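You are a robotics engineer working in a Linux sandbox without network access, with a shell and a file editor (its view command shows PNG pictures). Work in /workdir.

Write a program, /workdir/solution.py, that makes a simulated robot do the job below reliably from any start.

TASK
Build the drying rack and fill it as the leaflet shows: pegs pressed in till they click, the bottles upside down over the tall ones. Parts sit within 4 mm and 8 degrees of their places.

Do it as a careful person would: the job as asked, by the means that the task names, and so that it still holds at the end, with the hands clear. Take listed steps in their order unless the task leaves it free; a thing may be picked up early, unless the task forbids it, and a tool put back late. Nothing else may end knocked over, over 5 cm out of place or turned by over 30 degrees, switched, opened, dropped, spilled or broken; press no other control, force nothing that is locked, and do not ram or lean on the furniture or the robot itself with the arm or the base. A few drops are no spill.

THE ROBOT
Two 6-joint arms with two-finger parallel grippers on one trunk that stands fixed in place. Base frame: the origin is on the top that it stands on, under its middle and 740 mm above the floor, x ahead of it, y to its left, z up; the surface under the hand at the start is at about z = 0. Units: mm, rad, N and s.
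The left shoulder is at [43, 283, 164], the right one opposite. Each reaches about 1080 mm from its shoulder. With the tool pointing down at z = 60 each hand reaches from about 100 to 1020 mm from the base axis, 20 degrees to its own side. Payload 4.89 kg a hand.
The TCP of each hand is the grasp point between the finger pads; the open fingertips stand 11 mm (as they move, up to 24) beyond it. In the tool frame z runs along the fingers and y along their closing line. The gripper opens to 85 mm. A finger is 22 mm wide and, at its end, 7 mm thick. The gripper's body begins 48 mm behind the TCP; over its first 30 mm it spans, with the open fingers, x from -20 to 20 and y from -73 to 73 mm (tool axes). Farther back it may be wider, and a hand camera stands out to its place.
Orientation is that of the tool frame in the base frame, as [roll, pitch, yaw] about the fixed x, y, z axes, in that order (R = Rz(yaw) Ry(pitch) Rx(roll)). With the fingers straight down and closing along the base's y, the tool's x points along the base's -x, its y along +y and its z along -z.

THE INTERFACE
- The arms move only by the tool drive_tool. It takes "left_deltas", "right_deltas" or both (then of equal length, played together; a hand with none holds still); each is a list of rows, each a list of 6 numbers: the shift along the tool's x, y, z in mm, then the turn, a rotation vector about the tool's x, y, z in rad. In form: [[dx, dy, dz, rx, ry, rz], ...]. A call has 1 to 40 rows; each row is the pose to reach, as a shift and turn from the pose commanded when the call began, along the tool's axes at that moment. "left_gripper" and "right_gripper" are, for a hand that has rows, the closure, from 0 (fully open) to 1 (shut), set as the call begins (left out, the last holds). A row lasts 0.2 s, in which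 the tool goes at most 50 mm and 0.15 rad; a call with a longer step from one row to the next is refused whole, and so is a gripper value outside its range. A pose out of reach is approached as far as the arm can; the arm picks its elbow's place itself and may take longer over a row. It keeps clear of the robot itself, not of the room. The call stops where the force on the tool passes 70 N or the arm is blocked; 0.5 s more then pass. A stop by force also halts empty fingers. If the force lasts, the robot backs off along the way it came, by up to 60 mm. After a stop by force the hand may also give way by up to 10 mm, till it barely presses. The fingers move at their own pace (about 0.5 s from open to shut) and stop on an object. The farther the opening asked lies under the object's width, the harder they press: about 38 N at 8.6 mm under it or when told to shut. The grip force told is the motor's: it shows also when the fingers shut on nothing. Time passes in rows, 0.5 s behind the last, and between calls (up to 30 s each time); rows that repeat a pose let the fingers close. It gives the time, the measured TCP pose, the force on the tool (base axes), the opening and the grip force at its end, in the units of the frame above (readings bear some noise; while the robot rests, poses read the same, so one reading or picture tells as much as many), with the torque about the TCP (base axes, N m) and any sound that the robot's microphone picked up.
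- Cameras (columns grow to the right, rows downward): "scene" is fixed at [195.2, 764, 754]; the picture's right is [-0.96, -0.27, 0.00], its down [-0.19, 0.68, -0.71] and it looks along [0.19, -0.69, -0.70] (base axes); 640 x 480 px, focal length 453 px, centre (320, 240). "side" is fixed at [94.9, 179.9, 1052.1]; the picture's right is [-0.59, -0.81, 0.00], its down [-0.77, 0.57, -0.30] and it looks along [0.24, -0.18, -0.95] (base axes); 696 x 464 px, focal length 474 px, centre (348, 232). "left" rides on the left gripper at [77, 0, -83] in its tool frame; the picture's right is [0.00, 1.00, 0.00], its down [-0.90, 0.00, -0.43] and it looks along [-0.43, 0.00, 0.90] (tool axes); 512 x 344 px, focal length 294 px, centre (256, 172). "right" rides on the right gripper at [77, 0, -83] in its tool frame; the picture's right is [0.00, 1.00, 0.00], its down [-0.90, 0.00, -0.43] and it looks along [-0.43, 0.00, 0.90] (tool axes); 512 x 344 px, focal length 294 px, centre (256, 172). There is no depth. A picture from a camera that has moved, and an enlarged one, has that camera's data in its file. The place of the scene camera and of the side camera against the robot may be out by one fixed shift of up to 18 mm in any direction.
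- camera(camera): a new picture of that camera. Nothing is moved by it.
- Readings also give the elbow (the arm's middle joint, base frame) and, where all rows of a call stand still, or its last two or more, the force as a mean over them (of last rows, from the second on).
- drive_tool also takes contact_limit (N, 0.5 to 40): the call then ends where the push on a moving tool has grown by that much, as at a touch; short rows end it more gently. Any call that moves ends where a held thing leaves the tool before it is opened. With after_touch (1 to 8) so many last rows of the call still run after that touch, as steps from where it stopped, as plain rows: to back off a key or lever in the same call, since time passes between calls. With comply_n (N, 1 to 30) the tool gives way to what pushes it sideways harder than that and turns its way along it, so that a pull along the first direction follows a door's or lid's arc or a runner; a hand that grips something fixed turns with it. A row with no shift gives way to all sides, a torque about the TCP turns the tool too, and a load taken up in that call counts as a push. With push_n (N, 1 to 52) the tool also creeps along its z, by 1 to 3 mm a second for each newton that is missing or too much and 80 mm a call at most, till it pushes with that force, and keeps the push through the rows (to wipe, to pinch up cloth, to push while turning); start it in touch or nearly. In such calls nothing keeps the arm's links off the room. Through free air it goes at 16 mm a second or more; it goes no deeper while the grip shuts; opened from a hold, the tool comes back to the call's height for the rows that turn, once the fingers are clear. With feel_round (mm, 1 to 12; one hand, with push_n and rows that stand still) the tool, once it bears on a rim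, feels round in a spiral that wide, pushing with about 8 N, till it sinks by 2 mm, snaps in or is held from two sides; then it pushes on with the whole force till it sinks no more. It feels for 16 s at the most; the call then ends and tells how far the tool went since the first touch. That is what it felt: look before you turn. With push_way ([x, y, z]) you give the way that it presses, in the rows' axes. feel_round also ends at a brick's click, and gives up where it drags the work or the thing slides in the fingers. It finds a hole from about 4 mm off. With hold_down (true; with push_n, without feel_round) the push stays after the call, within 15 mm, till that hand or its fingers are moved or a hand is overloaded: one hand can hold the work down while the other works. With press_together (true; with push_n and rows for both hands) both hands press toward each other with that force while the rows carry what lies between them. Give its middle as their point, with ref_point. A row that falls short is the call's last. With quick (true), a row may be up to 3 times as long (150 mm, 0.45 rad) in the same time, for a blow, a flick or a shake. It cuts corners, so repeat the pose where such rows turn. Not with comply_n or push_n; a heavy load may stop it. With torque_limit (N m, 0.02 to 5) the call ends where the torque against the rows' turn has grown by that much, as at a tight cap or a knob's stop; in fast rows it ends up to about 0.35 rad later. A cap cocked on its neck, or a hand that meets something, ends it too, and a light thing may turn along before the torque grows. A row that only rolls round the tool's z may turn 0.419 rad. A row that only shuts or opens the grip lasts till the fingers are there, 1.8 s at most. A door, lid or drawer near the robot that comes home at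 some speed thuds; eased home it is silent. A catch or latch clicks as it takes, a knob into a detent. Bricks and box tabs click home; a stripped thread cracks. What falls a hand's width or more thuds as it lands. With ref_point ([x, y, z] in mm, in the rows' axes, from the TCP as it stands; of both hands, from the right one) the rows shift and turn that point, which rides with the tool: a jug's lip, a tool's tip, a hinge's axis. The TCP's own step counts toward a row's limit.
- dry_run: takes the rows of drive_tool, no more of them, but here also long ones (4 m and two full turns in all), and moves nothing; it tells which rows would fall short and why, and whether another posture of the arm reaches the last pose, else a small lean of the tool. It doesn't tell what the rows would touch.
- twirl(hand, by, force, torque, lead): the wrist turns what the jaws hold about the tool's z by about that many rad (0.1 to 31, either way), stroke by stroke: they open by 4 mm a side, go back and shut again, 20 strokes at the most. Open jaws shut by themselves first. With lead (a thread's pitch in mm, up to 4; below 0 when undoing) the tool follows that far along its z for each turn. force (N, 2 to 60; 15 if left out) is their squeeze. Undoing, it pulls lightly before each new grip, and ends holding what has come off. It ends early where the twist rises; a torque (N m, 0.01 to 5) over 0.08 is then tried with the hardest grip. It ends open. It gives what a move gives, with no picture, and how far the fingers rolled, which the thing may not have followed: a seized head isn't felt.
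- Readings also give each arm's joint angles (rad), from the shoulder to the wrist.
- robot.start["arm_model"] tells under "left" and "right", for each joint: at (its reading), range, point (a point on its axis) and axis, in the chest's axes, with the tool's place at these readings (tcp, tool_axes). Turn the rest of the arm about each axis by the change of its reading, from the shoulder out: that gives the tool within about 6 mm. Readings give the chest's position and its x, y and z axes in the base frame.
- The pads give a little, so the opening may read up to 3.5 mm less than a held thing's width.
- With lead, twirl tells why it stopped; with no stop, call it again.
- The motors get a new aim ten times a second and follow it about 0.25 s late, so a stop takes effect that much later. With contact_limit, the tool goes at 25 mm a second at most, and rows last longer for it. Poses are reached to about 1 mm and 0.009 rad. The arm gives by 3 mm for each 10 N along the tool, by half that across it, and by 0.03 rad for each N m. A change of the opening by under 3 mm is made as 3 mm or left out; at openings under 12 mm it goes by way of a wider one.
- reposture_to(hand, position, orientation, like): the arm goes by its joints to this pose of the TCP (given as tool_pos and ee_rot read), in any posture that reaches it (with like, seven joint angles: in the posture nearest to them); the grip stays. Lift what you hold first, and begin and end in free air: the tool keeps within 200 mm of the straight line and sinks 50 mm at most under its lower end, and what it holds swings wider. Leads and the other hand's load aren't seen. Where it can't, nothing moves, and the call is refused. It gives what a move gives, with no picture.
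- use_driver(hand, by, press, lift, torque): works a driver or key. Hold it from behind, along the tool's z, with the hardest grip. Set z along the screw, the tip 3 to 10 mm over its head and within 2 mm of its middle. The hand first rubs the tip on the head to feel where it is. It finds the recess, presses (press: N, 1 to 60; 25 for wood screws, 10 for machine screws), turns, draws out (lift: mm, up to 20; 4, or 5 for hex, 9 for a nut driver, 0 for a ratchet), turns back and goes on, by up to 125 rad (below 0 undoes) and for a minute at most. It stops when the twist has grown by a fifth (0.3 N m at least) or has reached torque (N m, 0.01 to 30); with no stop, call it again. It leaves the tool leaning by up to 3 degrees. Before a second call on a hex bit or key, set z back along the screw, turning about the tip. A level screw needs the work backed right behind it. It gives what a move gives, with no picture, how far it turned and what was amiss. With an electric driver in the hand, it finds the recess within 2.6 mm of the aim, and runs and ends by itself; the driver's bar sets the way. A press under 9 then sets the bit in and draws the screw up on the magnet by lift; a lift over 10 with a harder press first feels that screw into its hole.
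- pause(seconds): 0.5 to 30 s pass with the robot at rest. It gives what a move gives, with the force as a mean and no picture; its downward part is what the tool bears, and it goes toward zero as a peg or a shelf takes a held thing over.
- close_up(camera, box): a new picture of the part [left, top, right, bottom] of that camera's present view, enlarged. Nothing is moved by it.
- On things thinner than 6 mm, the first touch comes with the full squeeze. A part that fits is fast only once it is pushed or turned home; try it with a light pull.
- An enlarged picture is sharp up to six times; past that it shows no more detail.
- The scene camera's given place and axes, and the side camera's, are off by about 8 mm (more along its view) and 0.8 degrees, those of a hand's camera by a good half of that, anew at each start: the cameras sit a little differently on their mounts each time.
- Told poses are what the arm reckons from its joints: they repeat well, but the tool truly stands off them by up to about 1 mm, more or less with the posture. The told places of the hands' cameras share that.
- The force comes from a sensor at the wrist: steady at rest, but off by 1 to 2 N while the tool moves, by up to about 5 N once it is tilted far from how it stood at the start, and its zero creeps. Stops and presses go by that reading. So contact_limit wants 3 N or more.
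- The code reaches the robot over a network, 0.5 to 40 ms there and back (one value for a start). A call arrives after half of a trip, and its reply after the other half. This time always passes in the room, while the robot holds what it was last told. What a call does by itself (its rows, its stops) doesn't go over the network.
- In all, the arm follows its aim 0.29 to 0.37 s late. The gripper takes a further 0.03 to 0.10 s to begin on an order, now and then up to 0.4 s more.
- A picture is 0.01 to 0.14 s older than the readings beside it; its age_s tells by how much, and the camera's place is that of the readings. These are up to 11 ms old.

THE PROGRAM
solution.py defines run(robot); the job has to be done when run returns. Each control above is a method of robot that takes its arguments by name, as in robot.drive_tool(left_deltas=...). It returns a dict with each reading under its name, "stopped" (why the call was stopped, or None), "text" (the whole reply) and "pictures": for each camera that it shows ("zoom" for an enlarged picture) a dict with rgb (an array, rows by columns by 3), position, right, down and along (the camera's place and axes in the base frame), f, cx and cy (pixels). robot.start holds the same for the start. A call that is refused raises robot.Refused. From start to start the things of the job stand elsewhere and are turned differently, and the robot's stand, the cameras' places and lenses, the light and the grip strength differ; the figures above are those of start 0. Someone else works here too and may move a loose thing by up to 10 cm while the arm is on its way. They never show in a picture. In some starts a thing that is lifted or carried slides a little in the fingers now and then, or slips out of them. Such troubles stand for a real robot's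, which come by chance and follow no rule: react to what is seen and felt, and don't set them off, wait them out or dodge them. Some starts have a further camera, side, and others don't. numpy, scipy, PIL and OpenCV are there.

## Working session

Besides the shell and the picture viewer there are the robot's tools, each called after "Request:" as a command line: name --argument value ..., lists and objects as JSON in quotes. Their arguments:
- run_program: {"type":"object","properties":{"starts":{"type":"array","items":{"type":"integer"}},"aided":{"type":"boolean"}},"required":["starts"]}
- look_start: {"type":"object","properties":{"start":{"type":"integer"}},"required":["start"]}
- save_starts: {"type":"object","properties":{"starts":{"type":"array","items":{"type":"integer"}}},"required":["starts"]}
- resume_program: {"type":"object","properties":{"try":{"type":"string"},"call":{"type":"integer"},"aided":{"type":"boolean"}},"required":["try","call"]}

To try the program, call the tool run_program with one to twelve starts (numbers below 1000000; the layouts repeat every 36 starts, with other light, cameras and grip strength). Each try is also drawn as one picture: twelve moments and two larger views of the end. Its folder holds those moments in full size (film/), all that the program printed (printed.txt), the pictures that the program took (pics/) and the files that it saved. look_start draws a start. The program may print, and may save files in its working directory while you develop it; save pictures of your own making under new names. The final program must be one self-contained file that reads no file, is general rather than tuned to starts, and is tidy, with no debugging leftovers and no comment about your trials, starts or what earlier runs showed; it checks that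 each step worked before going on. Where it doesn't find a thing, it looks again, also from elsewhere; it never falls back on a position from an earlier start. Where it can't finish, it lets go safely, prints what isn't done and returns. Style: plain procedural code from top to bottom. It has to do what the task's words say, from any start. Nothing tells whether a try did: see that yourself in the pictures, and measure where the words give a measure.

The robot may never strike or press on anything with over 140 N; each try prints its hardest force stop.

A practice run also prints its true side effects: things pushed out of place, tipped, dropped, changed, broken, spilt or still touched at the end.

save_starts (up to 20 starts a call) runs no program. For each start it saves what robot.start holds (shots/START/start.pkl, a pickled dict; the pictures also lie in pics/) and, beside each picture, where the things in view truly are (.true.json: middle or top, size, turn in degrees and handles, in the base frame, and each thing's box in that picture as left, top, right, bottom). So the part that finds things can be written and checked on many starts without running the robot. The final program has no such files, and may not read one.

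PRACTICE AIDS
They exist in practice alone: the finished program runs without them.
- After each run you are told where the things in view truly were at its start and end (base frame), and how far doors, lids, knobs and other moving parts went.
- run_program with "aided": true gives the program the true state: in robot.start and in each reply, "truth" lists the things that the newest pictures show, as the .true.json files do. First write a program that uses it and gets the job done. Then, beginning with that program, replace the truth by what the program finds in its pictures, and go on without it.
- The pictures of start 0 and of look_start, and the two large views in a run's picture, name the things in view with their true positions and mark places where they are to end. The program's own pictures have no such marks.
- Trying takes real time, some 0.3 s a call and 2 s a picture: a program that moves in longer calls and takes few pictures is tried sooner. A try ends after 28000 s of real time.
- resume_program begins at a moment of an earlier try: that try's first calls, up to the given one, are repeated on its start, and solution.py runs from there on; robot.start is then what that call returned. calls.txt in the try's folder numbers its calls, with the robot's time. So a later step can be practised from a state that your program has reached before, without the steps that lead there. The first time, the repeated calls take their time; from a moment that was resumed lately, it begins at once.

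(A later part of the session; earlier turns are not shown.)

```bash
cd /workdir; cat dev/p3_vision.py dev/p4_finding.py
```

```text
# ---------------------------------------------------------------- pictures

def close_up(hand, corner, size):
    """An enlarged part of a hand camera's picture."""
    area = [float(v) for v in np.r_[corner, np.add(corner, size)]]
    return job["robot"].close_up(camera=hand, box=area)["pictures"]["zoom"]


def make_view(hand, shot, rgb):
    """A picture with its camera, and with the pixels marked that show the robot itself."""
    view = {"hand": hand, "rgb": rgb, "mount": frame(shot["position"], shot["along"], shot["right"]),
            "f": shot["f"], "centre": np.array([shot["cx"], shot["cy"]]) - 0.5, "maps": {},
            "smooth": cv2.GaussianBlur(rgb.astype(np.float32), (0, 0), 0.8)}
    eye, shapes = camera(view)[:3, 3], []
    for arm in HANDS:
        middles, radii, limb, limbs = arm_balls(arm, posture(arm), gap(arm))
        base = np.linspace(*limbs[0, 0], 5)
        for middle, radius in zip(np.r_[middles[0, limb < 9], base], np.r_[radii[limb < 9], [LIMB_RADII[0] + 12] * 5]):
            distance = np.linalg.norm(middle - eye)
            if distance > radius + 6:
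                spread = (radius + 1) / np.sqrt(distance ** 2 - (radius + 1) ** 2)
                shapes.append(apply(frame(eye, middle - eye), (distance - radius) * (spread * ROUND + Z)))
        shapes += [corners(box(tool(arm), np.add(spans, (-1.2, 1.2)))) for spans in finger_boxes(gap(arm))]
    view["depth"] = paint(view, shapes + [corners(solid) for solid in MAST[:2]])
    view["robot"] = view["depth"] > 0
    return view


def wide_view(hand):
    """All that a hand camera sees, at twice its resolution."""
    half = PICTURE / 2
    tiles = [[close_up(hand, half * (column, row), half) for column in (0, 1)] for row in (0, 1)]
    return make_view(hand, tiles[0][0], np.vstack([np.hstack([tile["rgb"] for tile in row]) for row in tiles]))


def near_view(hand, points, border=12.0):
    """A close picture of the place of some points."""
    lens = {"hand": hand, "mount": tool(hand) @ CAMERA, "f": job["focal"][hand], "centre": PICTURE / 2}
    pixels, scale = project(lens, points)
    low = np.clip(pixels.min(0) - border / scale.min(), 0, PICTURE)
    high = np.clip(pixels.max(0) + border / scale.min(), 0, PICTURE)
    size = PICTURE * np.clip(((high - low) / PICTURE).max(), 0.25, 1)
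    shot = close_up(hand, np.clip((low + high - size) / 2, 0, PICTURE - size), size)
    return make_view(hand, shot, shot["rgb"])


def camera(view):
    return view["mount"] @ job["correction"][view["hand"]]


def project(view, points):
    """Where points appear in a view, and how many mm a pixel spans there."""
    local = apply(np.linalg.inv(camera(view)), points)
    scale = np.maximum(local[..., 2], 3.0) / view["f"]
    return view["centre"] + local[..., :2] / scale[..., None], scale


def on_level(view, pixels, height):
    """The points at this height that appear at these pixels."""
    pose = camera(view)
    rays = ((np.asarray(pixels) - view["centre"]) / view["f"]) @ pose[:3, :2].T + pose[:3, 2]
    return pose[:3, 3] + rays * (height - pose[2, 3]) / np.minimum(rays[..., 2:], -0.02)


def corners(solid):
    """Points round a solid."""
    outer = np.r_[ROUND - Z, ROUND + Z] if solid[15] else np.array(list(itertools.product((-1, 1), repeat=3)))
    return solid[:3] + (outer * solid[12:15]) @ solid[3:12].reshape(3, 3)


def paint(view, shapes):
    """For each pixel, how far ahead the nearest of some convex shapes begins that covers it; 0 where none does."""
    depth, inward = np.zeros(view["rgb"].shape[:2], np.uint16), np.linalg.inv(camera(view))
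    for local in sorted((apply(inward, points) for points in shapes), key=lambda local: -local[:, 2].min()):
        if unit(local.mean(0))[2] > 0.1:
            pixels = np.clip(view["centre"] + view["f"] * local[:, :2] / np.maximum(local[:, 2:], 1), -2e4, 2e4)
            cv2.fillConvexPoly(depth, cv2.convexHull(np.int32(pixels * 8)), max(local[:, 2].min(), 1), cv2.LINE_8, 3)
    return depth


def sample(image, pixels):
    pixels = np.float32(pixels)
    return cv2.remap(image, pixels[..., 0], pixels[..., 1], cv2.INTER_LINEAR, borderMode=cv2.BORDER_REPLICATE)


def colour_map(view, colour):
    """From 0 to 1, how surely each pixel has a colour."""
    if colour not in view["maps"]:
        red, green, blue = cv2.split(view["smooth"] * np.float32(job["balance"][view["hand"]]))
        total = red + green + blue + 12
        light = red / np.median(red[::4, ::4][~view["robot"][::4, ::4]] if not view["robot"].all() else red)
        redness, yellowness = (red - green) / total, (red + green - 2 * blue) / total
        bounds = [a * redness + b * yellowness + c * light + d for a, b, c, d in COLOURS[colour]]
        view["maps"][colour] = np.clip(np.min(bounds, 0) + 0.5, 0, 1)
    return view["maps"][colour]


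# ---------------------------------------------------------------- outlines

def round_outline(outline, eye, spacing):
    """Points on the visible outline of a turned part, and the outward normals of its surface there."""
    profile = np.array(outline, float)
    bore = profile[:, 1].min() if np.array_equal(profile[0], profile[-1]) else 0.0
    outer = profile[:2] if bore else profile
    if not bore:
        profile = np.r_[[(profile[0, 0], 0)], profile, [(profile[-1, 0], 0)]]
    slopes = np.diff(profile, axis=0)
    normals = unit(slopes[:, ::-1] * (-1, 1))
    away, bearing = np.hypot(*eye[:2]), np.arctan2(eye[1], eye[0])
    found = []
    for i, (start, slope, normal) in enumerate(zip(profile, slopes, normals)):
        level = normal @ start - normal[0] * eye[2]
        if abs(level) < abs(normal[1]) * away and start[1] > bore:
            count = int(np.linalg.norm(slope) / spacing)
            for place in start + slope * ((np.arange(count) + 0.5) / max(count, 1))[:, None]:
                found += [np.r_[place, normal, side * np.arccos(level / normal[1] / away)] for side in (1, -1)]
        if start[1] > 0 and slopes[i - 1, 1] * slope[0] > slopes[i - 1, 0] * slope[1]:
            turns = np.linspace(-np.pi, np.pi, int(2 * np.pi * start[1] / spacing) + 6, endpoint=False)
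            sight = np.column_stack([np.full(len(turns), eye[2]), away * np.cos(turns)]) - start
            before, after = sight @ normals[i - 1], sight @ normal
            mixed = np.abs(after)[:, None] * normals[i - 1] + np.abs(before)[:, None] * normal
            found += [np.r_[start, unit(m), t] for m, t in zip(mixed[before * after < 0], turns[before * after < 0])]
    height, radius, up, out, around = np.array(found).reshape(-1, 5).T
    outward = np.column_stack([np.cos(around + bearing), np.sin(around + bearing), 0 * around])
    points, normals = outward * radius[:, None] + np.outer(height, Z), outward * out[:, None] + np.outer(up, Z)
    reach = np.linspace(-1, 1, 61)[:, None] * np.hypot(outer[-1, 0], 2 * outer[:, 1].max())
    rays = (points + 0.6 * normals)[:, None] + reach * unit(eye - points)[:, None]
    across = np.hypot(rays[..., 0], rays[..., 1])
    clear = ~((across >= bore) & (across < np.interp(rays[..., 2], *outer.T, left=0, right=0))).any(1)
    return points[clear], normals[clear]


def flat_outline(half, low, high, eye, spacing):
    """Points on the outline of a flat block, short of its corners, and the outward normals there."""
    points, normals = [], []
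    for (across, along), side in itertools.product(((0, 1), (1, 0)), (1, -1)):
        outward, lengthwise = side * np.eye(3)[across], np.eye(3)[along]
        middle = outward * half[across] + Z * (low if eye @ outward > half[across] else high)
        normal = unit(np.cross(lengthwise, eye - middle))
        for place in np.arange(12 - half[along], half[along] - 12, spacing):
            points.append(middle + place * lengthwise)
            normals.append(normal * np.sign(normal @ outward))
    return np.array(points), np.array(normals)


def outlines(thing, eye):
    """The outlines of a thing as seen from a point of its own frame: points, normals and colour of each."""
    kind = thing["kind"]
    if kind in BLOCKS:
        found = [flat_outline(*BLOCKS[kind], eye, 6.0) + (COLOUR[kind],)]
        for colour, sockets in (("yellow", YELLOW_SOCKETS), ("green", GREEN_SOCKETS)) if kind == "deck" else ():
            for place in np.column_stack([sockets, np.zeros(len(sockets))]):
                points, normals = round_outline(SOCKET, eye - place, 2.5)
                found.append((points + place, normals, colour))
        return found
    foot = Z * LENGTH[kind] / 2
    points, normals = round_outline(OUTLINES[kind], eye + foot, 1.2 + LENGTH[kind] / 60)
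    plain = points[:, 2] < (BRISTLES if kind == "brush" else np.inf)
    found = [(points[plain] - foot, normals[plain], COLOUR[kind]), (points[~plain] - foot, normals[~plain], None)]
    if kind in MOUTHS and eye[2] * MOUTHS[kind][0] > LENGTH[kind] / 2 + 0.4 * np.hypot(*eye[:2]):
        points = MOUTHS[kind][1] * ROUND + MOUTHS[kind][0] * foot
        normals = unit(np.cross(np.cross(Z, ROUND), eye - points))
        found.append((points, -normals * np.sign((normals * ROUND).sum(1))[:, None], None))
    return found


def find_edges(thing, view, solids, reach):
    """Look across the outlines of a thing for edges, up to reach mm to either side.

    Gives the outline points that are in sight, their normals, how far outside of each the edge lies, how clear
    the edge is, and how well the colours fit on its two sides; and the share of the points that is in sight.
    """
    pose, eye = thing["pose"], camera(view)[:3, 3]
    parts = outlines(thing, apply(np.linalg.inv(pose), [eye])[0])
    points = apply(pose, np.concatenate([part[0] for part in parts]))
    normals = np.concatenate([part[1] for part in parts]) @ pose[:3, :3].T
    pixels, scale = project(view, points)
    seen = ((pixels > 4) & (pixels < np.array(view["rgb"].shape[1::-1]) - 5)).all(1)
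    cover = view["depth"][tuple(np.int32(pixels[seen]).T[::-1])]
    seen[seen] = (cover == 0) | (cover > scale[seen] * view["f"])
    if seen.any():
        rays = points[seen, None] + unit(eye - points[seen])[:, None] * np.geomspace(2, 170, 36)[:, None]
        seen[seen] = distances(rays, solids).min(1) > -1.0
    if seen.sum() < 6:
        return np.zeros((0, 3)), np.zeros((0, 3)), np.zeros(0), np.zeros(0), np.zeros(0), 0.0
    across = project(view, points + normals)[0] - pixels
    step = np.maximum(reach / 8, 0.6 * scale)
    offsets = np.arange(-12, 13)
    lines = pixels[:, None] + (step[:, None] * offsets)[..., None] * across[:, None]
    rgb = sample(view["smooth"], lines)
    change = np.linalg.norm(rgb[:, 2:] - rgb[:, :-2], axis=-1) / (rgb[:, 1:-1].mean(-1) + 25)
    inside, contrast, core = np.full((len(points), 19), 0.6), np.ones((len(points), 19)), np.zeros(len(points))
    ends = np.cumsum([len(part[0]) for part in parts])
    for (part, _, colour), end in zip(parts, ends):
        if colour and len(part):
            some = slice(end - len(part), end)
            member = sample(colour_map(view, colour), lines[some])
            inside[some] = np.maximum(member[:, :-6], member[:, 1:-5])
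            contrast[some] = 1 - 0.8 * np.minimum(member[:, 6:], member[:, 5:-1])
            core[some] = sample(colour_map(view, colour), (pixels - 2.2 * across)[None, some])[0]
    peak = (change[:, 2:-2] >= change[:, 1:-3]) & (change[:, 2:-2] >= change[:, 3:-1])
    clear = change[:, 2:-2] / (change[:, 2:-2] + 0.12) * peak
    near = np.exp(-0.5 * (step[:, None] * offsets[3:-3] / np.maximum(reach, 2 * scale)[:, None]) ** 2)
    best, rows = np.argmax(clear * (inside * contrast + 0.2) * near, 1), np.arange(len(points))
    before, top, after = [change[rows, best + k] for k in (1, 2, 3)]
    outside = (best - 9 + np.clip((after - before) / (4 * top - 2 * before - 2 * after + 1e-6), -0.5, 0.5)) * step
    fits = np.maximum(inside[rows, best], 0.6 * core) * contrast[rows, best]
    return points[seen], normals[seen], outside[seen], clear[rows, best][seen], fits[seen], seen.mean()


def fit(thing, views, reaches=(5, 3, 2, 1.2, 1.2), doubt=(30, 30, 4, 0.15), calibrating=False):
    """A copy of the thing, moved till its outlines lie on the edges in the views, with marks for that match.

    doubt tells how far it may be from its given pose: along x, y and z, and in tilt. When calibrating, the
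    camera of the views is corrected along with it. The marks are "match" and "in sight", from 0 to 1.
    """
    start, thing, hand = thing["pose"], dict(thing), views[0]["hand"]
    others = [other for other in job["things"]
              if other["kind"] != thing["kind"] or np.linalg.norm(place_of(other) - start[:3, 3]) > 9]
    others += [held(arm) for arm, load in job["load"].items() if load and load["kind"] != thing["kind"]]
    solids = job["fixtures"] + [solid for other in others for solid in part_solids(other)]
    solids = [solid for solid in solids if solid[2] + solid[14] > 12 and thing["kind"] != "leaflet"]
    mounting = np.array([8, 8, 8, 0.03, 0.03, 0.03]) * (calibrating or 1e-6)
    trust = 1 / np.r_[doubt[:3], doubt[3], doubt[3], 1.0, mounting]
    for reach in reaches:
        pose = thing["pose"]
        moved = np.r_[pose[:3, 3] - start[:3, 3], Rotation.from_matrix(pose[:3, :3] @ start[:3, :3].T).as_rotvec(),
                      np.hstack(steps(np.eye(4), job["correction"][hand])) * calibrating]
        rows, gaps, marks = [np.diag(trust)], [-trust * moved], []
        for view in views:
            points, normals, outside, clear, fits, share = find_edges(thing, view, solids, reach)
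            lens, blur = camera(view), 0.45 + 0.5 * project(view, pose[None, :3, 3])[1][0]
            weight = clear * (fits + 0.2) / (1 + (outside / (0.3 * reach + 0.5 * blur)) ** 2)
            weight = np.sqrt(weight / (len(points) + 30)) * 5 / blur
            slopes = [normals, np.cross(points - pose[:3, 3], normals),
                      -normals @ lens[:3, :3], -np.cross(points - lens[:3, 3], normals) @ lens[:3, :3]]
            rows.append(np.hstack(slopes) * weight[:, None])
            gaps.append(outside * weight)
            hits = np.minimum(clear / 0.4, 1) * (0.3 + 0.7 * np.minimum(fits / 0.6, 1))
            marks.append((hits @ np.exp(-0.5 * (outside / blur) ** 2) / (len(points) + 2), share))
        change = np.linalg.lstsq(np.vstack(rows), np.hstack(gaps), rcond=None)[0]
        thing["pose"] = turn(change[3:6], pose[:3, 3] + change[:3]) @ shifted(pose, -pose[:3, 3])
        if calibrating:
            job["correction"][hand] = job["correction"][hand] @ turn(change[9:], change[6:9])
    matches, shares = np.array(marks).T
    thing["match"], thing["in sight"] = matches @ shares / (shares.sum() + 1e-6), shares.max()
    return thing


# ---------------------------------------------------------------- finding things

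def known(kind):
    return [thing for thing in job["things"] if thing["kind"] == kind]


def loose(kind=None):
    """The parts that are not yet in their places."""
    return [thing for thing in job["things"] if "views" in thing and kind in (None, thing["kind"])]


def place_of(thing):
    return thing["pose"][:3, 3]


def held(hand):
    load = job["load"][hand]
    return {"kind": load["kind"], "pose": tool(hand) @ load["grip"]}


def forget(thing):
    job["things"] = [other for other in job["things"] if other is not thing]


def is_clear(thing):
    return thing["match"] > 0.5 and thing["in sight"] > 0.45


def upended(thing):
    return dict(thing, pose=thing["pose"] @ turn(np.pi * X))


def blobs(mask, least):
    """The pixels of each patch of a mask that is not too small, the largest first."""
    _, labels, stats, _ = cv2.connectedComponentsWithStats(np.uint8(mask))
    found = []
    for label in np.argsort(-stats[1:, 4])[:(stats[1:, 4] > least).sum()] + 1:
        left, top, width, height = stats[label, :4]
        found.append(np.argwhere(labels[top:top + height, left:left + width] == label)[:, ::-1] + (left, top))
    return found


def find_tray(view):
    """The tray, if all of it shows; or None."""
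    for pixels in blobs((colour_map(view, "teal") > 0.5) & ~view["robot"], 3000)[:1]:
        middle, size, degrees = cv2.minAreaRect(np.float32(on_level(view, pixels, TRAY_RIM)[:, :2]))
        short = turn(np.radians(degrees + 90 * (size[0] > size[1])) * Z)[:3, 0]
        tray = {"kind": "tray", "pose": frame(np.r_[middle, 0], Z, short * np.sign(short[0]))}
        tray = fit(tray, [view], (8, 5, 3, 2), (30, 30, 4, 0.001))
        return tray if is_clear(tray) and np.allclose(sorted(size), np.multiply(TRAY_HALF, 2), atol=25) else None
    return None


def find_deck(view):
    """The deck, by the pattern of its sockets; or None."""
    sockets = np.column_stack([YELLOW_SOCKETS + GREEN_SOCKETS, np.full(7, SOCKET_HEIGHT)])
    level = BOARD[2][1] + DECK_THICKNESS
    spots = [[on_level(view, pixels.mean(0), level + SOCKET_HEIGHT) for pixels in
              blobs((colour_map(view, colour) > 0.5) & ~view["robot"], 40)[:20]] for colour in ("yellow", "green")]
    poses = []
    for yellow, green, a, b in itertools.product(*spots, sockets[:4], sockets[4:]):
        if abs(np.linalg.norm(green - yellow) - np.linalg.norm(b - a)) < 7:
            poses.append(frame((green + yellow) / 2, Z, green - yellow) @ np.linalg.inv(frame((a + b) / 2, Z, b - a)))
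    if not poses:
        return None
    pixels = project(view, apply(np.array(poses), (sockets[:, None] + 5.5 * ROUND[::3]).reshape(-1, 3)))[0]
    votes = (sample(colour_map(view, "yellow"), pixels[:, :32]).sum(1)
             + sample(colour_map(view, "green"), pixels[:, 32:]).sum(1))
    deck = fit({"kind": "deck", "pose": poses[np.argmax(votes)]}, [view], (8, 6, 4, 3, 2), (30, 30, 15, 0.15))
    return deck if is_clear(deck) and votes.max() > 22 else None


def find_leaflet(views, tray):
    """The leaflet, which leans somewhere behind the tray; or None."""
    tries = [{"kind": "leaflet", "pose": tray["pose"] @ frame(LEAFLET_MIDDLE + y * Y, LEAFLET_FACING)}
             for y in range(-90, 91, 30)]
    best = max((fit(leaflet, views, (25, 15, 8, 4, 2), (20, 40, 2, 0.01)) for leaflet in tries), key=lambda t: t["match"])
    return best if best["match"] > 0.3 else None


def silhouette(view, thing, only_coloured=False):
    """A mask of the pixels that a part covers."""
    kind = thing["kind"]
    rims = [apply(thing["pose"], radius * ROUND + (height - LENGTH[kind] / 2) * Z) for height, radius in OUTLINES[kind]]
    if kind in RINGS:
        hole = np.logical_and(paint(view, [rims[2]]), paint(view, [rims[3]]))
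        return np.uint8((paint(view, [np.r_[rims[0], rims[1]]]) > 0) & ~hole)
    parts = [np.r_[a, b] for a, b in zip(rims, rims[1:])]
    if only_coloured and kind == "brush":
        return np.uint8((paint(view, parts[:1]) > 0) & (paint(view, parts[2:]) == 0))
    return np.uint8(paint(view, parts) > 0)


def ground(point):
    """The height of the board, the deck or the table under a point."""
    for thing, spans, height in [(deck, [(-h, h) for h in DECK_HALF], place_of(deck)[2]) for deck in known("deck")] + [
            (tray, BOARD[:2], BOARD[2][1]) for tray in known("tray")]:
        local = apply(np.linalg.inv(thing["pose"]), [point])[0]
        if all(low < value < high for value, (low, high) in zip(local, spans)):
            return height
    return 0.0


def guesses(view, kind, evidence, pixels):
    """Ways for a part to stand or lie that would explain a patch of its colour, the likeliest first."""
    stances = [(Z, LENGTH[kind] / 2)] + [(axis, RADIUS[kind]) for axis in ROUND[:12] if kind != "seal"]
    middle, found = pixels.mean(0), []
    for axis, height in stances:
        floor = ground(on_level(view, middle, DECK_LEVEL / 2 + height))
        floor += 8 * (kind == "seal" and floor == BOARD[2][1])
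        place = on_level(view, middle, floor + height)
        shape = silhouette(view, {"kind": kind, "pose": frame(place, axis)}, only_coloured=True)
        left, top, width, tall = cv2.boundingRect(shape)
        scale = project(view, [place])[1][0]
        shrink = min(1.0, scale / (1.0 if kind in RINGS else RADIUS[kind] / 5))
        if min(width, tall) * shrink < 4:
            continue
        low, high = np.maximum(pixels.min(0) - (width, tall), 0), pixels.max(0) + (width, tall)
        patch = cv2.resize(evidence[low[1]:high[1], low[0]:high[0]], None, None, shrink, shrink, cv2.INTER_AREA)
        shape = cv2.resize(np.float32(shape[top:top + tall, left:left + width]), None, None, shrink, shrink, cv2.INTER_AREA)
        shape = np.pad(shape, 4)
        band = cv2.dilate(shape, np.ones((7, 7))) - cv2.dilate(shape, np.ones((3, 3)))
        response = cv2.filter2D(patch, -1, shape / shape.sum() - 0.6 * band / band.sum(), anchor=(4, 4),
                                borderType=cv2.BORDER_CONSTANT)
        _, score, _, corner = cv2.minMaxLoc(response)
        moved = np.divide(corner, shrink) + low - (left, top)
        found.append((score + 0.1 * min(shape.sum() / shrink ** 2 / len(pixels), 1),
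                      {"kind": kind, "pose": frame(on_level(view, middle + moved, floor + height), axis)}))
    return [thing for score, thing in sorted(found, key=lambda entry: -entry[0]) if score > 0.36]


def best_fit(candidates, views, **options):
    """The best of some poses of a part, each tried both ways round."""
    if candidates[0]["kind"] not in RINGS + ("deck",):
        candidates = candidates + [upended(thing) for thing in candidates]
    return max((fit(thing, views, **options) for thing in candidates), key=lambda t: t["match"] + 0.2 * t["in sight"])


def right_way_round(thing, views):
    """A part, or the same upended if the views show it so. The holder is told by its mouth alone."""
    if thing["kind"] != "holder":
        return best_fit([thing], views, reaches=(3, 2, 1.2, 1.2))
    for view in views[::-1]:
        eye = apply(np.linalg.inv(thing["pose"]), [camera(view)[:3, 3]])[0]
        if abs(eye[2]) > LENGTH["holder"] / 2 + 0.45 * np.hypot(*eye[:2]):
            end = np.sign(eye[2]) * LENGTH["holder"] / 2 * Z
            pixels = project(view, apply(thing["pose"], end + np.multiply.outer((10, 15), ROUND)))[0]
            inside, rim = sample(view["smooth"], pixels).sum(-1) + 10
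            is_open = np.median(np.abs(np.log(inside / rim))) > 0.15
            return thing if is_open == (eye[2] > 0) else upended(thing)
    return thing


def is_on_table(point):
    return 30 < point[0] < 800 and abs(point[1]) < 900 and np.hypot(*point[:2]) > 80


def detect(view, kind, explained):
    """Add the parts of a kind that show in a view outside the explained pixels, and mark their pixels too."""
    member = colour_map(view, COLOUR[kind])
    for _ in range(2):
        count = len(job["things"])
        for pixels in blobs((member > 0.5) & ~explained, 25)[:25]:
            place = on_level(view, pixels.mean(0), 20)
            area = (~explained[tuple(pixels.T[::-1])]).sum() * project(view, [place])[1][0] ** 2
            if not (0.4 * RADIUS[kind] ** 2 + 70 < area < 60000 and is_on_table(place)):
                continue
            candidates = guesses(view, kind, np.where(explained, 0, member - 0.5), pixels)[:2]
            thing = best_fit(candidates, [view]) if candidates else None
            if thing is None or not is_clear(thing) or not is_on_table(place_of(thing)):
                continue
            taken = [solid for other in known(kind) for solid in part_solids(other)] if kind in RINGS else room_solids()
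            if distances(thing["pose"][None, :3, 3], taken)[0] > -2:
                job["things"].append(dict(thing, views=[view]))
                explained |= cv2.dilate(silhouette(view, thing), np.ones((5, 5))) > 0
        if len(job["things"]) == count:
            break


def scan(view):
    """Bring what is known of the loose parts up to date with a view. Till a camera is calibrated, it only
    serves to find the deck."""
    for thing in loose() if view["hand"] in job["calibrated"] else ():
        again = fit(thing, [view], (4, 2, 1.5), (4, 4, 3, 0.1))
        if is_clear(again):
            thing["views"] = thing["views"][-1:] + [view]
            thing.update(fit(thing, thing["views"], (3, 2, 1.2)))
        elif again["in sight"] > 0.7 and again["match"] < 0.35:
            forget(thing)
    deck = None if known("deck") else find_deck(view)
    if deck is not None:
        job["things"].append(dict(deck, views=[]))
    if view["hand"] not in job["calibrated"] or not known("deck"):
        return
    explained = view["robot"].copy()
    for thing in job["things"]:
        if thing["kind"] in OUTLINES:
            mask = silhouette(view, thing)
        else:
            coloured = {"deck": slice(2, None), "tray": slice(5 if loose("deck") else 4)}.get(thing["kind"], slice(1))
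            mask = paint(view, [corners(solid) for solid in part_solids(thing)[coloured]])
        explained |= cv2.dilate(mask, np.ones((5, 5))) > 0
    for kind in ("bottle", "brush", "green peg", "holder", "yellow peg", "seal", "collar"):
        detect(view, kind, explained)


def balance_colours(view, tray):
    """Take the colour cast of a camera from the bare board beside the tray."""
    spots = [(x, y, BOARD[2][1]) for x in np.r_[-118:-85:8, 90:180:8] for y in range(-120, 121, 8)]
    pixels = np.int32(project(view, apply(tray["pose"], spots))[0])
    pixels = pixels[((pixels >= 0) & (pixels < view["rgb"].shape[1::-1])).all(1)]
    wood = np.median(view["rgb"][tuple(pixels.T[::-1])][~view["robot"][tuple(pixels.T[::-1])]], 0)
    job["balance"][view["hand"]] = WOOD * wood[1] / wood
    view["maps"].clear()


def set_fixtures(tray):
    """The table, the furniture and all that is fixed on the board, from the place of the tray."""
    pose = shifted(tray["pose"], -place_of(tray)[2] * Z)
    job["fixtures"] = [box(np.eye(4), ((-900, 900), (-2000, 2000), (-100, 0)))]
    job["fixtures"] += [box(pose, spans) for spans in [BOARD] + RAILS + CHOCKS + FURNITURE]
    job["fixtures"] += [cylinder(*apply(pose, [(x, y, 0), (x, y, top)]), radius) for x, y, radius, top in STANDS]
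```

```bash
cd /workdir; cat dev/p5_planning.py; cat dev/dbg.py dev/e7.py dev/e8.py dev/e9.py dev/ed.py lg.sh build.sh
```

```text
# ---------------------------------------------------------------- choosing how to look, grip and hand over

def viewpoint(hand, point, distance, tilt, dislike=None):
    """A posture from which a hand camera sees a point, and one for the other arm; or None.

    The line of sight is about tilt degrees off the vertical. dislike gives a cost for poses of the camera.
    """
    tilts = np.unique(np.clip(tilt + np.array([-15, 0, 15, 30]), 0, 80))
    choices = [(lean, np.sin(np.radians(lean)) * way + np.cos(np.radians(lean)) * Z, heading)
               for lean in tilts for way in ROUND[::2 if lean else 24] for heading in ROUND[::2]]
    lenses = np.array([frame(point + distance * sight, -sight, heading) for _, sight, heading in choices]) @ turn(-0.1 * X)
    joints = inverse(hand, lenses @ np.linalg.inv(CAMERA))
    costs = effort(posture(hand), joints) + np.abs([choice[0] - tilt for choice in choices]) / 6
    costs = np.where(in_range(joints), costs + (dislike(lenses) if dislike else 0), np.inf)
    order = np.argsort(costs)[:np.isfinite(costs).sum()]
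    shares, room = np.linspace(0.1, 1 - 30 / distance, 14), room_solids()
    rays = lenses[:, None, :3, 3] + shares[:, None] * (point - lenses[:, None, :3, 3])
    postures = [posture(OTHER[hand])] + (PARKED if job["load"][OTHER[hand]] is None else [])
    for parked in postures:
        other = other_arm(hand, parked)
        for some in np.array_split(order, len(order) // 40 + 1):
            limbs = forward(hand, joints[some])[1]
            arms = [limb_distances(rays[some], limbs[:, i]) - LIMB_RADII[i] for i in range(5)]
            some = some[(np.min(arms + [distances(rays[some], other[0])], 0) > 30 * shares).all(1)
                        & (distances(rays[some], room + other[1]) > 0).all(1)] if len(some) else some
            if len(some):
                free = leeway(hand, joints[some], FULL_GAP, room, other, travelling=True)
                good = (free[:, :4].min(1) >= 0) & (free[:, 4] > -40)
                if good.any():
                    return joints[some[good][0]], parked
    return None


def look_from(hand, point, distance, tilt, dislike=None):
    """Turn a hand camera to a point; tells whether that could be done."""
    found = None if job["load"][hand] else viewpoint(hand, np.array(point, float), distance, tilt, dislike)
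    return found is not None and try_travel(hand, found[0], FULL_GAP, found[1])


@functools.lru_cache(None)
def grips(kind):
    """Ways to hold a part: its poses in the tool frame, and for each how poor the hold is, the angle in degrees
    by which the tool is off the top of the part, and how much of the top is left free."""
    tip = fingertip(WIDTH[kind])
    if kind == "deck":
        poses = np.array([frame((0, 0, tip + 9), -Z, side * Y) @ turn(0 * Z, -np.mean(TAB[0]) * X) for side in (1, -1)])
        return poses, np.zeros(2), np.zeros(2), np.zeros(2)
    length, (low, high) = LENGTH[kind], SHANK[kind]
    pitches = np.array([0, 180] + [side * pitch for pitch in (15, 30, 45, 55, 65, 78, 90, 102, 115, 125, 135, 150, 165)
                                   for side in (1, -1)])
    depths = np.r_[-4:6, 7, 10, 14, 18] if RADIUS[kind] < 8 else np.r_[0:5, 6, 9, 12, 15, 18, 22]
    choices = np.array(list(itertools.product(pitches, np.arange(0, length + 1, max(length // 16, 2)), depths)), float)
    pitch, height, depth = choices.T
    axes = np.outer(np.sin(np.radians(pitch)), X) - np.outer(np.cos(np.radians(pitch)), Z)
    places = np.outer(tip - depth, Z) + (length / 2 - height)[:, None] * axes
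    _, first = np.unique(np.column_stack([pitch, places]).round(), axis=0, return_index=True)
    poses = turn(np.outer(np.pi - np.radians(pitch[first]), Y), places[first])
    heights = np.arange(low + 0.25, high, 0.5)
    line = apply(poses, np.outer(heights - length / 2, Z))
    covered = (np.abs(line[..., 0]) < 10.5) & (line[..., 2] < tip - 0.7) & (line[..., 2] > tip - 36)
    bite, middle = covered.sum(1) / 2, (covered * heights).sum(1) / np.maximum(covered.sum(1), 1)
    inside = np.where(covered, np.minimum(tip - line[..., 2], 11 - np.abs(line[..., 0])), 0).max(1)
    local = np.linalg.inv(poses)
    balls = hand_balls(WIDTH[kind])
    palm = (distances(apply(local, balls[:, :3]), part_solids({"kind": kind, "pose": np.eye(4)})) - balls[:, 3]).min(1)
    free_top = length / 2 - apply(local, finger_points(WIDTH[kind])[:, :3])[..., 2].max(1)
    poor = (2.5 * np.maximum(1 - bite / min(high - low, 26), 0) + np.abs(middle - length / 2) / 60
            + 2 * np.maximum(1 - inside / min(0.7 * RADIUS[kind], 10, high - low), 0))
    good = (bite >= LEAST_BITE[kind]) & (inside > 2.2) & (palm > 1)
    return poses[good], poor[good], np.abs(pitch[first][good]), free_top[good]


def lead_in(pose, rise):
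    """Poses of the tool from a part's place outward: straight up first, then back along the tool."""
    ups = np.array([up * Z for up in np.linspace(0, rise, int(rise / 16) + 2)])
    backs = rise * Z - np.outer(np.linspace(0, max(115 - rise, 20), 4)[1:], pose[:3, 2])
    return np.array([shifted(pose, offset) for offset in np.r_[ups, backs]])


def reaches(hand, poses, opening, room):
    """The postures of an arm along these poses, and one for the other arm; or None if it cannot go there."""
    joints = inverse(hand, poses)
    if in_range(joints).all() and leeway(hand, joints, opening, room).min() >= 0:
        parked = aside(hand, joints, opening)
        if parked is not None:
            return joints, parked
    return None


def finger_room(poses, opening, solids):
    """How far the fingers at each pose are from the solids."""
    points = finger_points(opening)[:, :3]
    return np.concatenate([distances(apply(some, points), solids).min(1)
                           for some in np.array_split(poses, len(poses) // 300 + 1)])


def spins(kind, count=24):
    return turn(np.outer(np.arange(1 if kind == "deck" else count) * 2 * np.pi / count, Z))


def ways_to_put(hand, kind, grip, target):
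    """How a hand can bring a part that it holds to its place, the best way first."""
    room, poses = room_solids(), target @ spins(kind) @ np.linalg.inv(grip)
    joints = inverse(hand, poses)
    for play_room in (8, 4.5):
        opening = WIDTH[kind] + play_room
        spare = finger_room(shifted(poses, 1.5 * Z), opening + 6, room)
        costs = np.where(in_range(joints), effort(posture(hand), joints) - 0.5 * np.minimum(spare, 3), np.inf)
        for index in np.argsort(costs)[:np.isfinite(costs).sum()]:
            found = reaches(hand, shifted(lead_in(poses[index], LEAD_IN[kind]), 1.0 * Z), opening, room)
            if found is not None:
                yield {"pose": poses[index], "opening": opening, "joints": found[0], "parked": found[1]}


def ways_to_take(thing, play_room):
    """Grips on a lying or standing part that leave the fingers room, with the hand, the use and the cost of each."""
    kind, room = thing["kind"], room_solids(but=thing)
    holds, poor, pitch, free_top = grips(kind)
    level = frame(place_of(thing), thing["pose"][:3, 2], thing["pose"][:3, 0] if kind == "deck" else Z)
    poses = (level @ spins(kind))[:, None] @ np.linalg.inv(holds)
    lean = np.degrees(np.arccos(np.clip(-poses[..., 2, 2], -1, 1)))
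    spin, hold = np.nonzero((lean < 57) & (np.abs(poses[..., 2, 1]) < (0.6 if kind not in RINGS else 0.3)))
    tips = [(x, y, fingertip(WIDTH[kind])) for x in (-11, 11) for y in np.array([-0.5, 0.5]) * WIDTH[kind]]
    low = distances(apply(poses[spin, hold], tips), room).min(1) < 1
    spin, hold = spin[~low], hold[~low]
    poses, lean, opening = poses[spin, hold], lean[spin, hold], WIDTH[kind] + play_room
    wanted_top = min(0.4 * LENGTH.get(kind, np.inf), 40)
    uses = {"put": np.where(pitch <= 55, (pitch / 22) ** 2, np.inf),
            "hand over": np.where(free_top > 0.7 * wanted_top, 4 + 5 * np.maximum(1 - free_top / wanted_top, 0), np.inf),
            "lay aside": np.full(len(holds), 30.0)}
    groups = spin * 1000 + np.round(np.degrees(np.arctan2(holds[hold, 0, 2], holds[hold, 2, 2]))) % 360
    spare, options = np.full(len(poses), np.nan), []
    for use, extra in uses.items():
        costs = poor[hold] + extra[hold] + (lean / 30) ** 2 + 6 * poses[:, 2, 1] ** 2
        order = np.argsort(costs)[:np.isfinite(costs).sum()]
        for group in np.unique(groups[order]):
            members = order[groups[order] == group]
            for some in np.array_split(members, len(members) // 12 + 1):
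                new = some[np.isnan(spare[some])]
                if len(new):
                    tight = finger_room(poses[new], opening, room) < 1
                    spare[new] = np.where(tight, -1, finger_room(shifted(poses[new], 3 * Z), opening + 5, room))
                if (spare[some] > -1).any():
                    total = np.where(spare[some] > -1, costs[some] - 0.3 * np.minimum(spare[some], 2), np.inf)
                    options.append((total.min(), use, poses[some[np.argmin(total)]], holds[hold[some[np.argmin(total)]]]))
                    break
    ways = []
    for hand in HANDS if options else ():
        joints = inverse(hand, np.array([option[2] for option in options]))
        ways += [{"cost": cost + 0.25 * effort(PARKED[0], q), "use": use, "pose": pose, "grip": grip, "hand": hand,
                  "opening": opening} for (cost, use, pose, grip), q in zip(options, joints) if in_range(q)]
    return sorted(ways, key=lambda way: way["cost"])


def way_to_hand_over(giver, kind, grip, target):
    """Where and how the other hand can take a part over, so that it can then put it in; or None."""
    taker, opening = OTHER[giver], WIDTH[kind] + 10
    holds, poor, pitch, _ = [column[grips(kind)[2] <= 45] for column in grips(kind)]
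    relative = ((grip @ spins(kind, 8))[:, None] @ np.linalg.inv(holds)).reshape(-1, 4, 4)
    holds, crossed = np.tile(holds, (8, 1, 1)), np.abs(relative[:, 1, 1])
    order = np.argsort(np.tile(poor + (pitch / 15) ** 2, 8) + 0.5 * crossed)
    giving, balls = gripper_solids(np.eye(4), WIDTH[kind] + 4) + gripper_solids(np.eye(4), opening), hand_balls(opening)
    random, room, tried = job["random"], room_solids(), []
    backs = turn(0 * ROUND[:4], np.outer([0, -20, -45, -70], Z))
    for some in np.array_split(order, len(order) // 150 + 1):
        some = some[finger_room(relative[some], opening - 4, giving) > 2.5]
        for index in some[(distances(apply(relative[some], balls[:, :3]), giving) - balls[:, 3]).min(1) > 5] if len(some) else ():
            if len(tried) > 7:
                return None
            if any(np.allclose(relative[index, :3, :3], earlier, atol=0.01) for earlier in tried):
                continue
            tried.append(relative[index, :3, :3])
            put = next(ways_to_put(taker, kind, holds[index], target), None)
            if put is None:
                continue
            places = random.uniform((270, -200, 230), (470, 200, 420), (5000, 3))
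            poses = turn(Rotation.random(5000, random).as_rotvec(), places) @ np.linalg.inv(grip)
            mine, yours = inverse(giver, poses), inverse(taker, poses @ relative[index])
            costs = effort(PARKED[0], mine) + effort(put["joints"][-1], yours)
            costs = np.where(in_range(mine) & in_range(yours), costs, np.inf)
            for pose in poses[np.argsort(costs)[:min(np.isfinite(costs).sum(), 40)]]:
                mine, yours = inverse(giver, pose @ backs), inverse(taker, pose @ relative[index] @ backs)
                if not (in_range(mine - 0.08) & in_range(mine + 0.08) & in_range(yours - 0.08) & in_range(yours + 0.08)).all():
                    continue
                free = np.r_[leeway(giver, mine, opening, room, other_arm(giver, yours[0], opening)),
                             leeway(taker, yours, opening, room, other_arm(taker, mine[0], opening))]
                if free[:, 0].min() > 15 and free[:, 1:3].min() > 5 and free[:, 3].min() > 0:
                    return {"giver": mine[0], "taker": yours[-1], "grip": holds[index], "opening": opening,
                            "relative": relative[index]}
    return None


def way_to_lay_aside(hand, kind, grip):
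    """How a hand can put a part down on a free piece of the board, as steadily as its grip allows; or None."""
    room, tray = room_solids(), known("tray")[0]["pose"]
    spots = apply(tray, [(x, y, BOARD[2][1]) for x in range(-70, 141, 15) for y in range(-350, 351, 25)])
    clearance = distances(spots + 12 * Z, [solid for solid in room if solid[2] + solid[14] > 7])
    half = np.hypot(*DECK_HALF) if kind == "deck" else LENGTH[kind] / 2 + RADIUS[kind]
    spots = spots[np.argsort(np.abs(spots[:, 1]) / 10 - np.minimum(clearance, half + 50))[:12]]
    slopes = {"deck": (90,), "collar": (90, -90), "seal": (90, -90), "holder": (90, -90, 0), "bottle": (90, -90, 0)}
    for slope in np.radians(slopes.get(kind, (0,)) + ((20, -20, 40, -40, 60, -60) if kind != "deck" else ())):
        axes = np.cos(slope) * ROUND[::2] + np.sin(slope) * Z
        parts = np.array([frame(0 * Z, axis, Z if abs(slope) < 1.5 else way) for axis, way in zip(axes, ROUND[::2])])
        poses = (parts[:, None] @ spins(kind, 24 if abs(slope) < 1.5 else 1) @ np.linalg.inv(grip)).reshape(-1, 4, 4)
        poses = poses[np.argsort(poses[:, 2, 2])[:min((poses[:, 2, 2] < -0.55).sum(), 24)]]
        height = DECK_THICKNESS if kind == "deck" else LENGTH[kind] / 2 * abs(np.sin(slope)) + RADIUS[kind] * np.cos(slope)
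        for spot, pose in itertools.product(spots, poses):
            lowest = apply(pose, finger_points(WIDTH[kind] + 8)[:, :3])[:, 2].min()
            pose = shifted(pose, spot + max(height, -lowest) * Z)
            found = reaches(hand, shifted(lead_in(pose, 40), 2 * Z), WIDTH[kind] + 8, room)
            if found is not None:
                return {"pose": pose, "opening": WIDTH[kind] + 8, "joints": found[0], "parked": found[1]}
    return None


def plan(thing, target, failed=()):
    """The best way to take a part such that it can be brought to its place; or None."""
    kind, room, fallback = thing["kind"], room_solids(but=thing), None
    for play_room in (8, 4.5):
        tries = 0
        for way in ways_to_take(thing, play_room):
            if any(hand == way["hand"] and np.allclose(pose[:3, :3], way["pose"][:3, :3], atol=0.1) for hand, pose in failed):
                continue
            if way["use"] == "hand over" and tries > 12 or way["use"] == "lay aside" and fallback:
                continue
            found = reaches(way["hand"], lead_in(way["pose"], LEAD_IN[kind]), way["opening"], room)
            if found is None:
                continue
            way["joints"], way["parked"] = found
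            if way["use"] == "lay aside":
                fallback = way
                continue
            tries += way["use"] == "hand over"
            kept = job["things"]
            forget(thing)
            if way["use"] == "put":
                onward = next(ways_to_put(way["hand"], kind, way["grip"], target), None)
            else:
                onward = way["meeting"] = way_to_hand_over(way["hand"], kind, way["grip"], target)
            job["things"] = kept
            if onward is not None:
                return way
    return fallback


# ======== debug
import pickle, time, os
np.set_printoptions(suppress=True, precision=2, linewidth=200)
VIEWS = []
_make_view = make_view
def make_view(hand, shot, rgb):
    v = _make_view(hand, shot, rgb); v['id'] = len(VIEWS)
    VIEWS.append(dict(hand=hand, rgb=cv2.imencode('.jpg', rgb[..., ::-1], [1, 97])[1], mount=v['mount'], f=v['f'], centre=v['centre'], now={k: x for k, x in job['now'].items() if k not in ('pictures', 'text', 'truth')},
        correction=dict(job['correction']), balance=dict(job['balance']), things=[{k: x for k, x in t.items() if k != 'views'} for t in job['things']], load={h: l and dict(l) for h, l in job['load'].items()}, truth=job.get('truth'), call=job['robot'].n))
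    return v
class Spy:
    def __init__(s, r, n=0): s.r = r; s.n = n; s.start = r.start; s.Refused = r.Refused; s.loud = False
    def __getattr__(s, name):
        def call(**k):
            out = getattr(s.r, name)(**k); s.n += 1
            if 'truth' in out: job['truth'] = out['truth']
            if name == 'drive_tool' and (s.loud or out['stopped'] or 'push_n' in k or len([l for l in out['text'].split('\n') if not l.startswith(('left_', 'right_', 'chest', 'time', 'left joints allow', 'right joints allow'))])):
                h = 'left' if 'left_deltas' in k else 'right'
                extra = [l for l in out['text'].split('\n') if not l.startswith(('left_', 'right_', 'chest', 'time', 'left joints allow', 'right joints allow'))]
                log(f"   #{s.n} {h} { {a: round(b, 2) for a, b in k.items() if 'deltas' not in a and 'way' not in a} } pos {np.array(out[h+'_tool_pos'])} F {np.array(out[h+'_contact_force'])} gap {out[h+'_finger_gap']} grip {out[h+'_grip_force']} | {' / '.join(extra).replace('the force on the tool changed by as much as was asked; the commanded pose now lies on the row\'s line, as far along as the tool got', 'touch')[:300]}")
            return out
        return call
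def dump():
    pickle.dump(VIEWS, open('views.pkl', 'wb'))
def checkpoint(name):
    st = {k: v for k, v in job.items() if k not in ('robot', 'now')}
    st['things'] = [dict(t, views=[]) if 'views' in t else t for t in st['things']]
    pickle.dump((job['robot'].n, st), open(f'cp_{name}.pkl', 'wb')); log('checkpoint', name, 'call', job['robot'].n, 'time', job['now']['time'])
def init(robot):
    job.clear()
    job.update(robot=Spy(robot), now=robot.start, lost=None, troubled=False, missed=[], clicked=False, things=[], fixtures=[], calibrated=set(), random=np.random.default_rng(0), load=dict.fromkeys(HANDS),
               correction=dict.fromkeys(HANDS, np.eye(4)), balance=dict.fromkeys(HANDS, np.ones(3)), focal={h: robot.start['pictures'][h]['f'] if h in robot.start.get('pictures',{}) else 293.9 for h in HANDS})
def restore(robot, path):
    n, st = pickle.load(open(path, 'rb')); job.clear(); job.update(missed=[], clicked=False, troubled=False); job.update(st, robot=Spy(robot, n), now=robot.start, lost=None)
def pp(T): return f"{T[:3,3]} z{T[:3,2].round(3)} yaw {np.degrees(np.arctan2(T[1,0],T[0,0])):.2f}"
def corr(h): return np.hstack(steps(np.eye(4), job['correction'][h])) * [1, 1, 1, 57, 57, 57]
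def restore_view(robot, path, i):
    v = pickle.load(open(path, 'rb'))[i]; init(robot); job['robot'].n = v['call']
    job.update(correction=v['correction'], balance=v['balance'], load=v['load'], things=v['things'], calibrated=set(HANDS)); set_fixtures(known('tray')[0])

LOG = open('log.txt', 'w')
def log(*a): print(*a, file=LOG, flush=True)
def diff(a, b): return f"d{place_of(b) - place_of(a)} {angle(a['pose'][:3,2], b['pose'][:3,2]):.1f}deg"
def wrap(name, before=None, after=None):
    f = globals()[name]
    def g(*a, **k):
        if before: before(*a, **k)
        r = f(*a, **k)
        if after: after(r, *a, **k)
        return r
    globals()[name] = g
import sys
def _fit_after(r, thing, views, *a, **k):
    who = sys._getframe(2).f_code.co_name
    if who in ('take', 'check_grip', 'find_in_hand', 'is_seated', 'refit_deck', 'calibrate', 'measure_tray', 'press_on_top'):
        log(f"   fit {who} {thing['kind']} v{[v.get('id') for v in views]} {place_of(r)} {diff(thing, r)} m{r['match']:.2f} s{r['in sight']:.2f}", corr(views[0]['hand']) if who == 'calibrate' else '')
wrap('fit', after=_fit_after)
wrap('plan', after=lambda w, t, *a: log(f"  plan {t['kind']} {place_of(t)} z{t['pose'][:3,2]} m{t.get('match', 0):.2f}:", w and f"{w['hand']} {w['use']} lean {angle(w['pose'][:3,2], -Z):.0f} pitch {angle(w['grip'][:3,2], -Z):.0f} grip {w['grip'][:3,3]} open {w['opening']}"))
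wrap('close_on', after=lambda r, h, pose, kind: log(f"   close {h} {r} err {steps(pose, tool(h))[0]} gap {gap(h)} grip {job['now'][h + '_grip_force']} F {job['now'][h + '_contact_force']}"))
for _n in ('take', 'put', 'hand_over', 'lay_aside', 'press_on_top', 'calibrate', 'survey', 'inspect', 'clear_hands'):
    wrap(_n, before=lambda *a, _n=_n, **k: log(f"{_n} {[x for x in a if isinstance(x, (str, tuple))]} #{job['robot'].n} t{job['now']['time']:.0f}"))
wrap('let_go', before=lambda h, o: log(f"   let go at {place_of(held(h))} tilt {angle(held(h)['pose'][:3,2], Z):.1f} lean {angle(tool(h)[:3,2], -Z):.0f} F {job['now'][h + '_contact_force']}"))
wrap('scan', after=lambda r, v: log(f"  scan v{v.get('id')} {v['hand']}", {k: len(loose(k)) for k in COLOUR if loose(k)}))
_print = print
def print(*a, **k):
    if 'file' not in k: _print('!!', *a, f"#{job['robot'].n}", file=LOG, flush=True)
    _print(*a, **k)

class Abort(Exception): pass
TROUBLES = [0, 14]
def _count(ok, *a):
    TROUBLES[0] += not ok
    if TROUBLES[0] > TROUBLES[1]: raise Abort('too many troubles')
wrap('attempt', after=_count)
wrap('install', after=lambda r, kind, seat: checkpoint(STEPS.index((kind, seat))) if not os.path.exists(f'cp_{STEPS.index((kind, seat))}.pkl') else None)
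wrap('survey', after=lambda r, least: checkpoint('surveyed') if least > 1 else None)
wrap('is_seated', after=lambda r, kind, seat, v: log('   seated', kind, seat, r))
wrap('right_way_round', after=lambda r, t, v: log('   upended', t['kind']) if r['pose'][:3, 2] @ t['pose'][:3, 2] < 0 else None)
_run = run
def run(robot):
    try:
        _run(Spy(robot))
    except Abort as a:
        print('aborted', a)
    finally:
        dump(); log('end', job['robot'].n, job['now']['time'])
def run(robot):
    restore(robot, '/workdir/runs/016_start24/cp_4.pkl')
    job['things'] = [t for t in job['things'] if is_on_table(place_of(t))]
    try:
        for i, (kind, seat) in list(enumerate(STEPS))[5:]:
            install(kind, seat); checkpoint(i)
    finally:
        dump()
def run(robot):
    restore(robot, '/workdir/runs/016_start24/cp_4.pkl')
    job['things'] = [t for t in job['things'] if is_on_table(place_of(t))]
    hand = 'right'
    def locate(near):
        look_from(hand, near, 230, 25); scan(wide_view(hand))
        look_from(hand, near, 200, 0); scan(wide_view(hand))
        return min(loose('seal'), key=lambda t: np.linalg.norm(place_of(t) - near))
    def test(thing, beyond, gaps, touch=False):
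        for g in gaps:
            pose = frame(place_of(thing) + (fingertip(39) - beyond) * Z, -Z, -X)
            move(hand, [shifted(pose, 30 * Z)], 47); align(hand, shifted(pose, 30 * Z))
            creep(hand, [pose], 3)
            z0 = tool(hand)[2, 3]
            set_gap(hand, g); f0 = job['now'][hand + '_grip_force']; z1 = tool(hand)[2, 3]
            note_grip(hand, thing); look_at(hand, thing)
            move(hand, [shifted(pose, 10 * Z)])
            for _ in range(2): move(hand, [shifted(pose, 10 * Z + 20 * X), shifted(pose, 10 * Z)])
            job['now'] = job['robot'].pause(seconds=15)
            v = look_at(hand, held(hand)); found = fit(held(hand), [v], (4, 2, 1.2), (2, 2, 2, .05))
            log(f"beyond {beyond} tip-z {z0 - fingertip(47):.1f} {z1 - fingertip(g):.1f} ring-z {place_of(thing)[2]:.1f} ask {g} gap {gap(hand)} grip {f0} {job['now'][hand + '_grip_force']} v{v['id']} m{found['match']:.2f} {diff(held(hand), found)}")
            job['load'][hand] = None
            creep(hand, [pose], 3); set_gap(hand, 47); move(hand, [shifted(pose, 60 * Z)])
            found = fit(thing, [look_at(hand, thing)], (6, 4, 2, 1.2), (6, 6, .3, .01)); log('   after', diff(thing, found), found['match'].round(2)); thing.update(found)
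    try:
        thing = locate(np.array([315, -200, 17.]))
        pose = frame(place_of(thing) + 130 * Z, -Z, -X); travel(hand, inverse(hand, pose), 47)
        test(thing, 7, (37, 34, 31, 27))
        test(thing, 4.5, (37, 34, 31))
        pose = frame(place_of(thing) + (fingertip(39) - 7) * Z, -Z, -X)
        creep(hand, [pose]); set_gap(hand, 34); move(hand, [shifted(pose, 40 * Z), shifted(pose, 40 * Z + (0, -37, 0)), shifted(pose, 40 * Z + (-45, -37, 0))])
        creep(hand, [shifted(pose, (-45, -37, -12))], 3); set_gap(hand, 47); move(hand, [shifted(tool(hand), 60 * Z)])
        thing['pose'] = shifted(thing['pose'], (-45, -37, -8))
        found = fit(thing, [look_at(hand, thing)], (6, 4, 2, 1.2), (6, 6, .3, .01)); log('   dropped', diff(thing, found), found['match'].round(2)); thing.update(found)
        test(thing, 5, (39, 37, 34, 31, 27))
    finally:
        dump()
def sub(path, old, new, count=1):
    s=open(path).read()
    assert s.count(old)>=1, (path, old[:60])
    open(path,'w').write(s.replace(old,new,count))
def between(path, start, end, new):
    s=open(path).read(); i=s.index(start); j=s.index(end,i+1) if end else len(s)
    open(path,'w').write(s[:i]+new+s[j:])
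P1,P2,P3,P4,P5,P6=[f'/workdir/dev/{n}.py' for n in ('p1_geometry','p2_motion','p3_vision','p4_finding','p5_planning','p6_handling')]
#!/bin/bash
# lg.sh run from to
grep -v "^look_round" runs/$1*/log.txt | sed 's/  */ /g; s/\[ /[/g; s/ \]/]/g; s/stopped in row [0-9]* ([a-z]* hand): //' | cut -c1-200 | grep -n "" | sed -n "$2,$3p"
#!/bin/bash
# build.sh [extra files] -> solution.py
cd /workdir; cat dev/p[0-9]_*.py $(for f in "$@"; do echo dev/$f.py; done) > solution.py; python3 -m py_compile solution.py && wc -l solution.py
```

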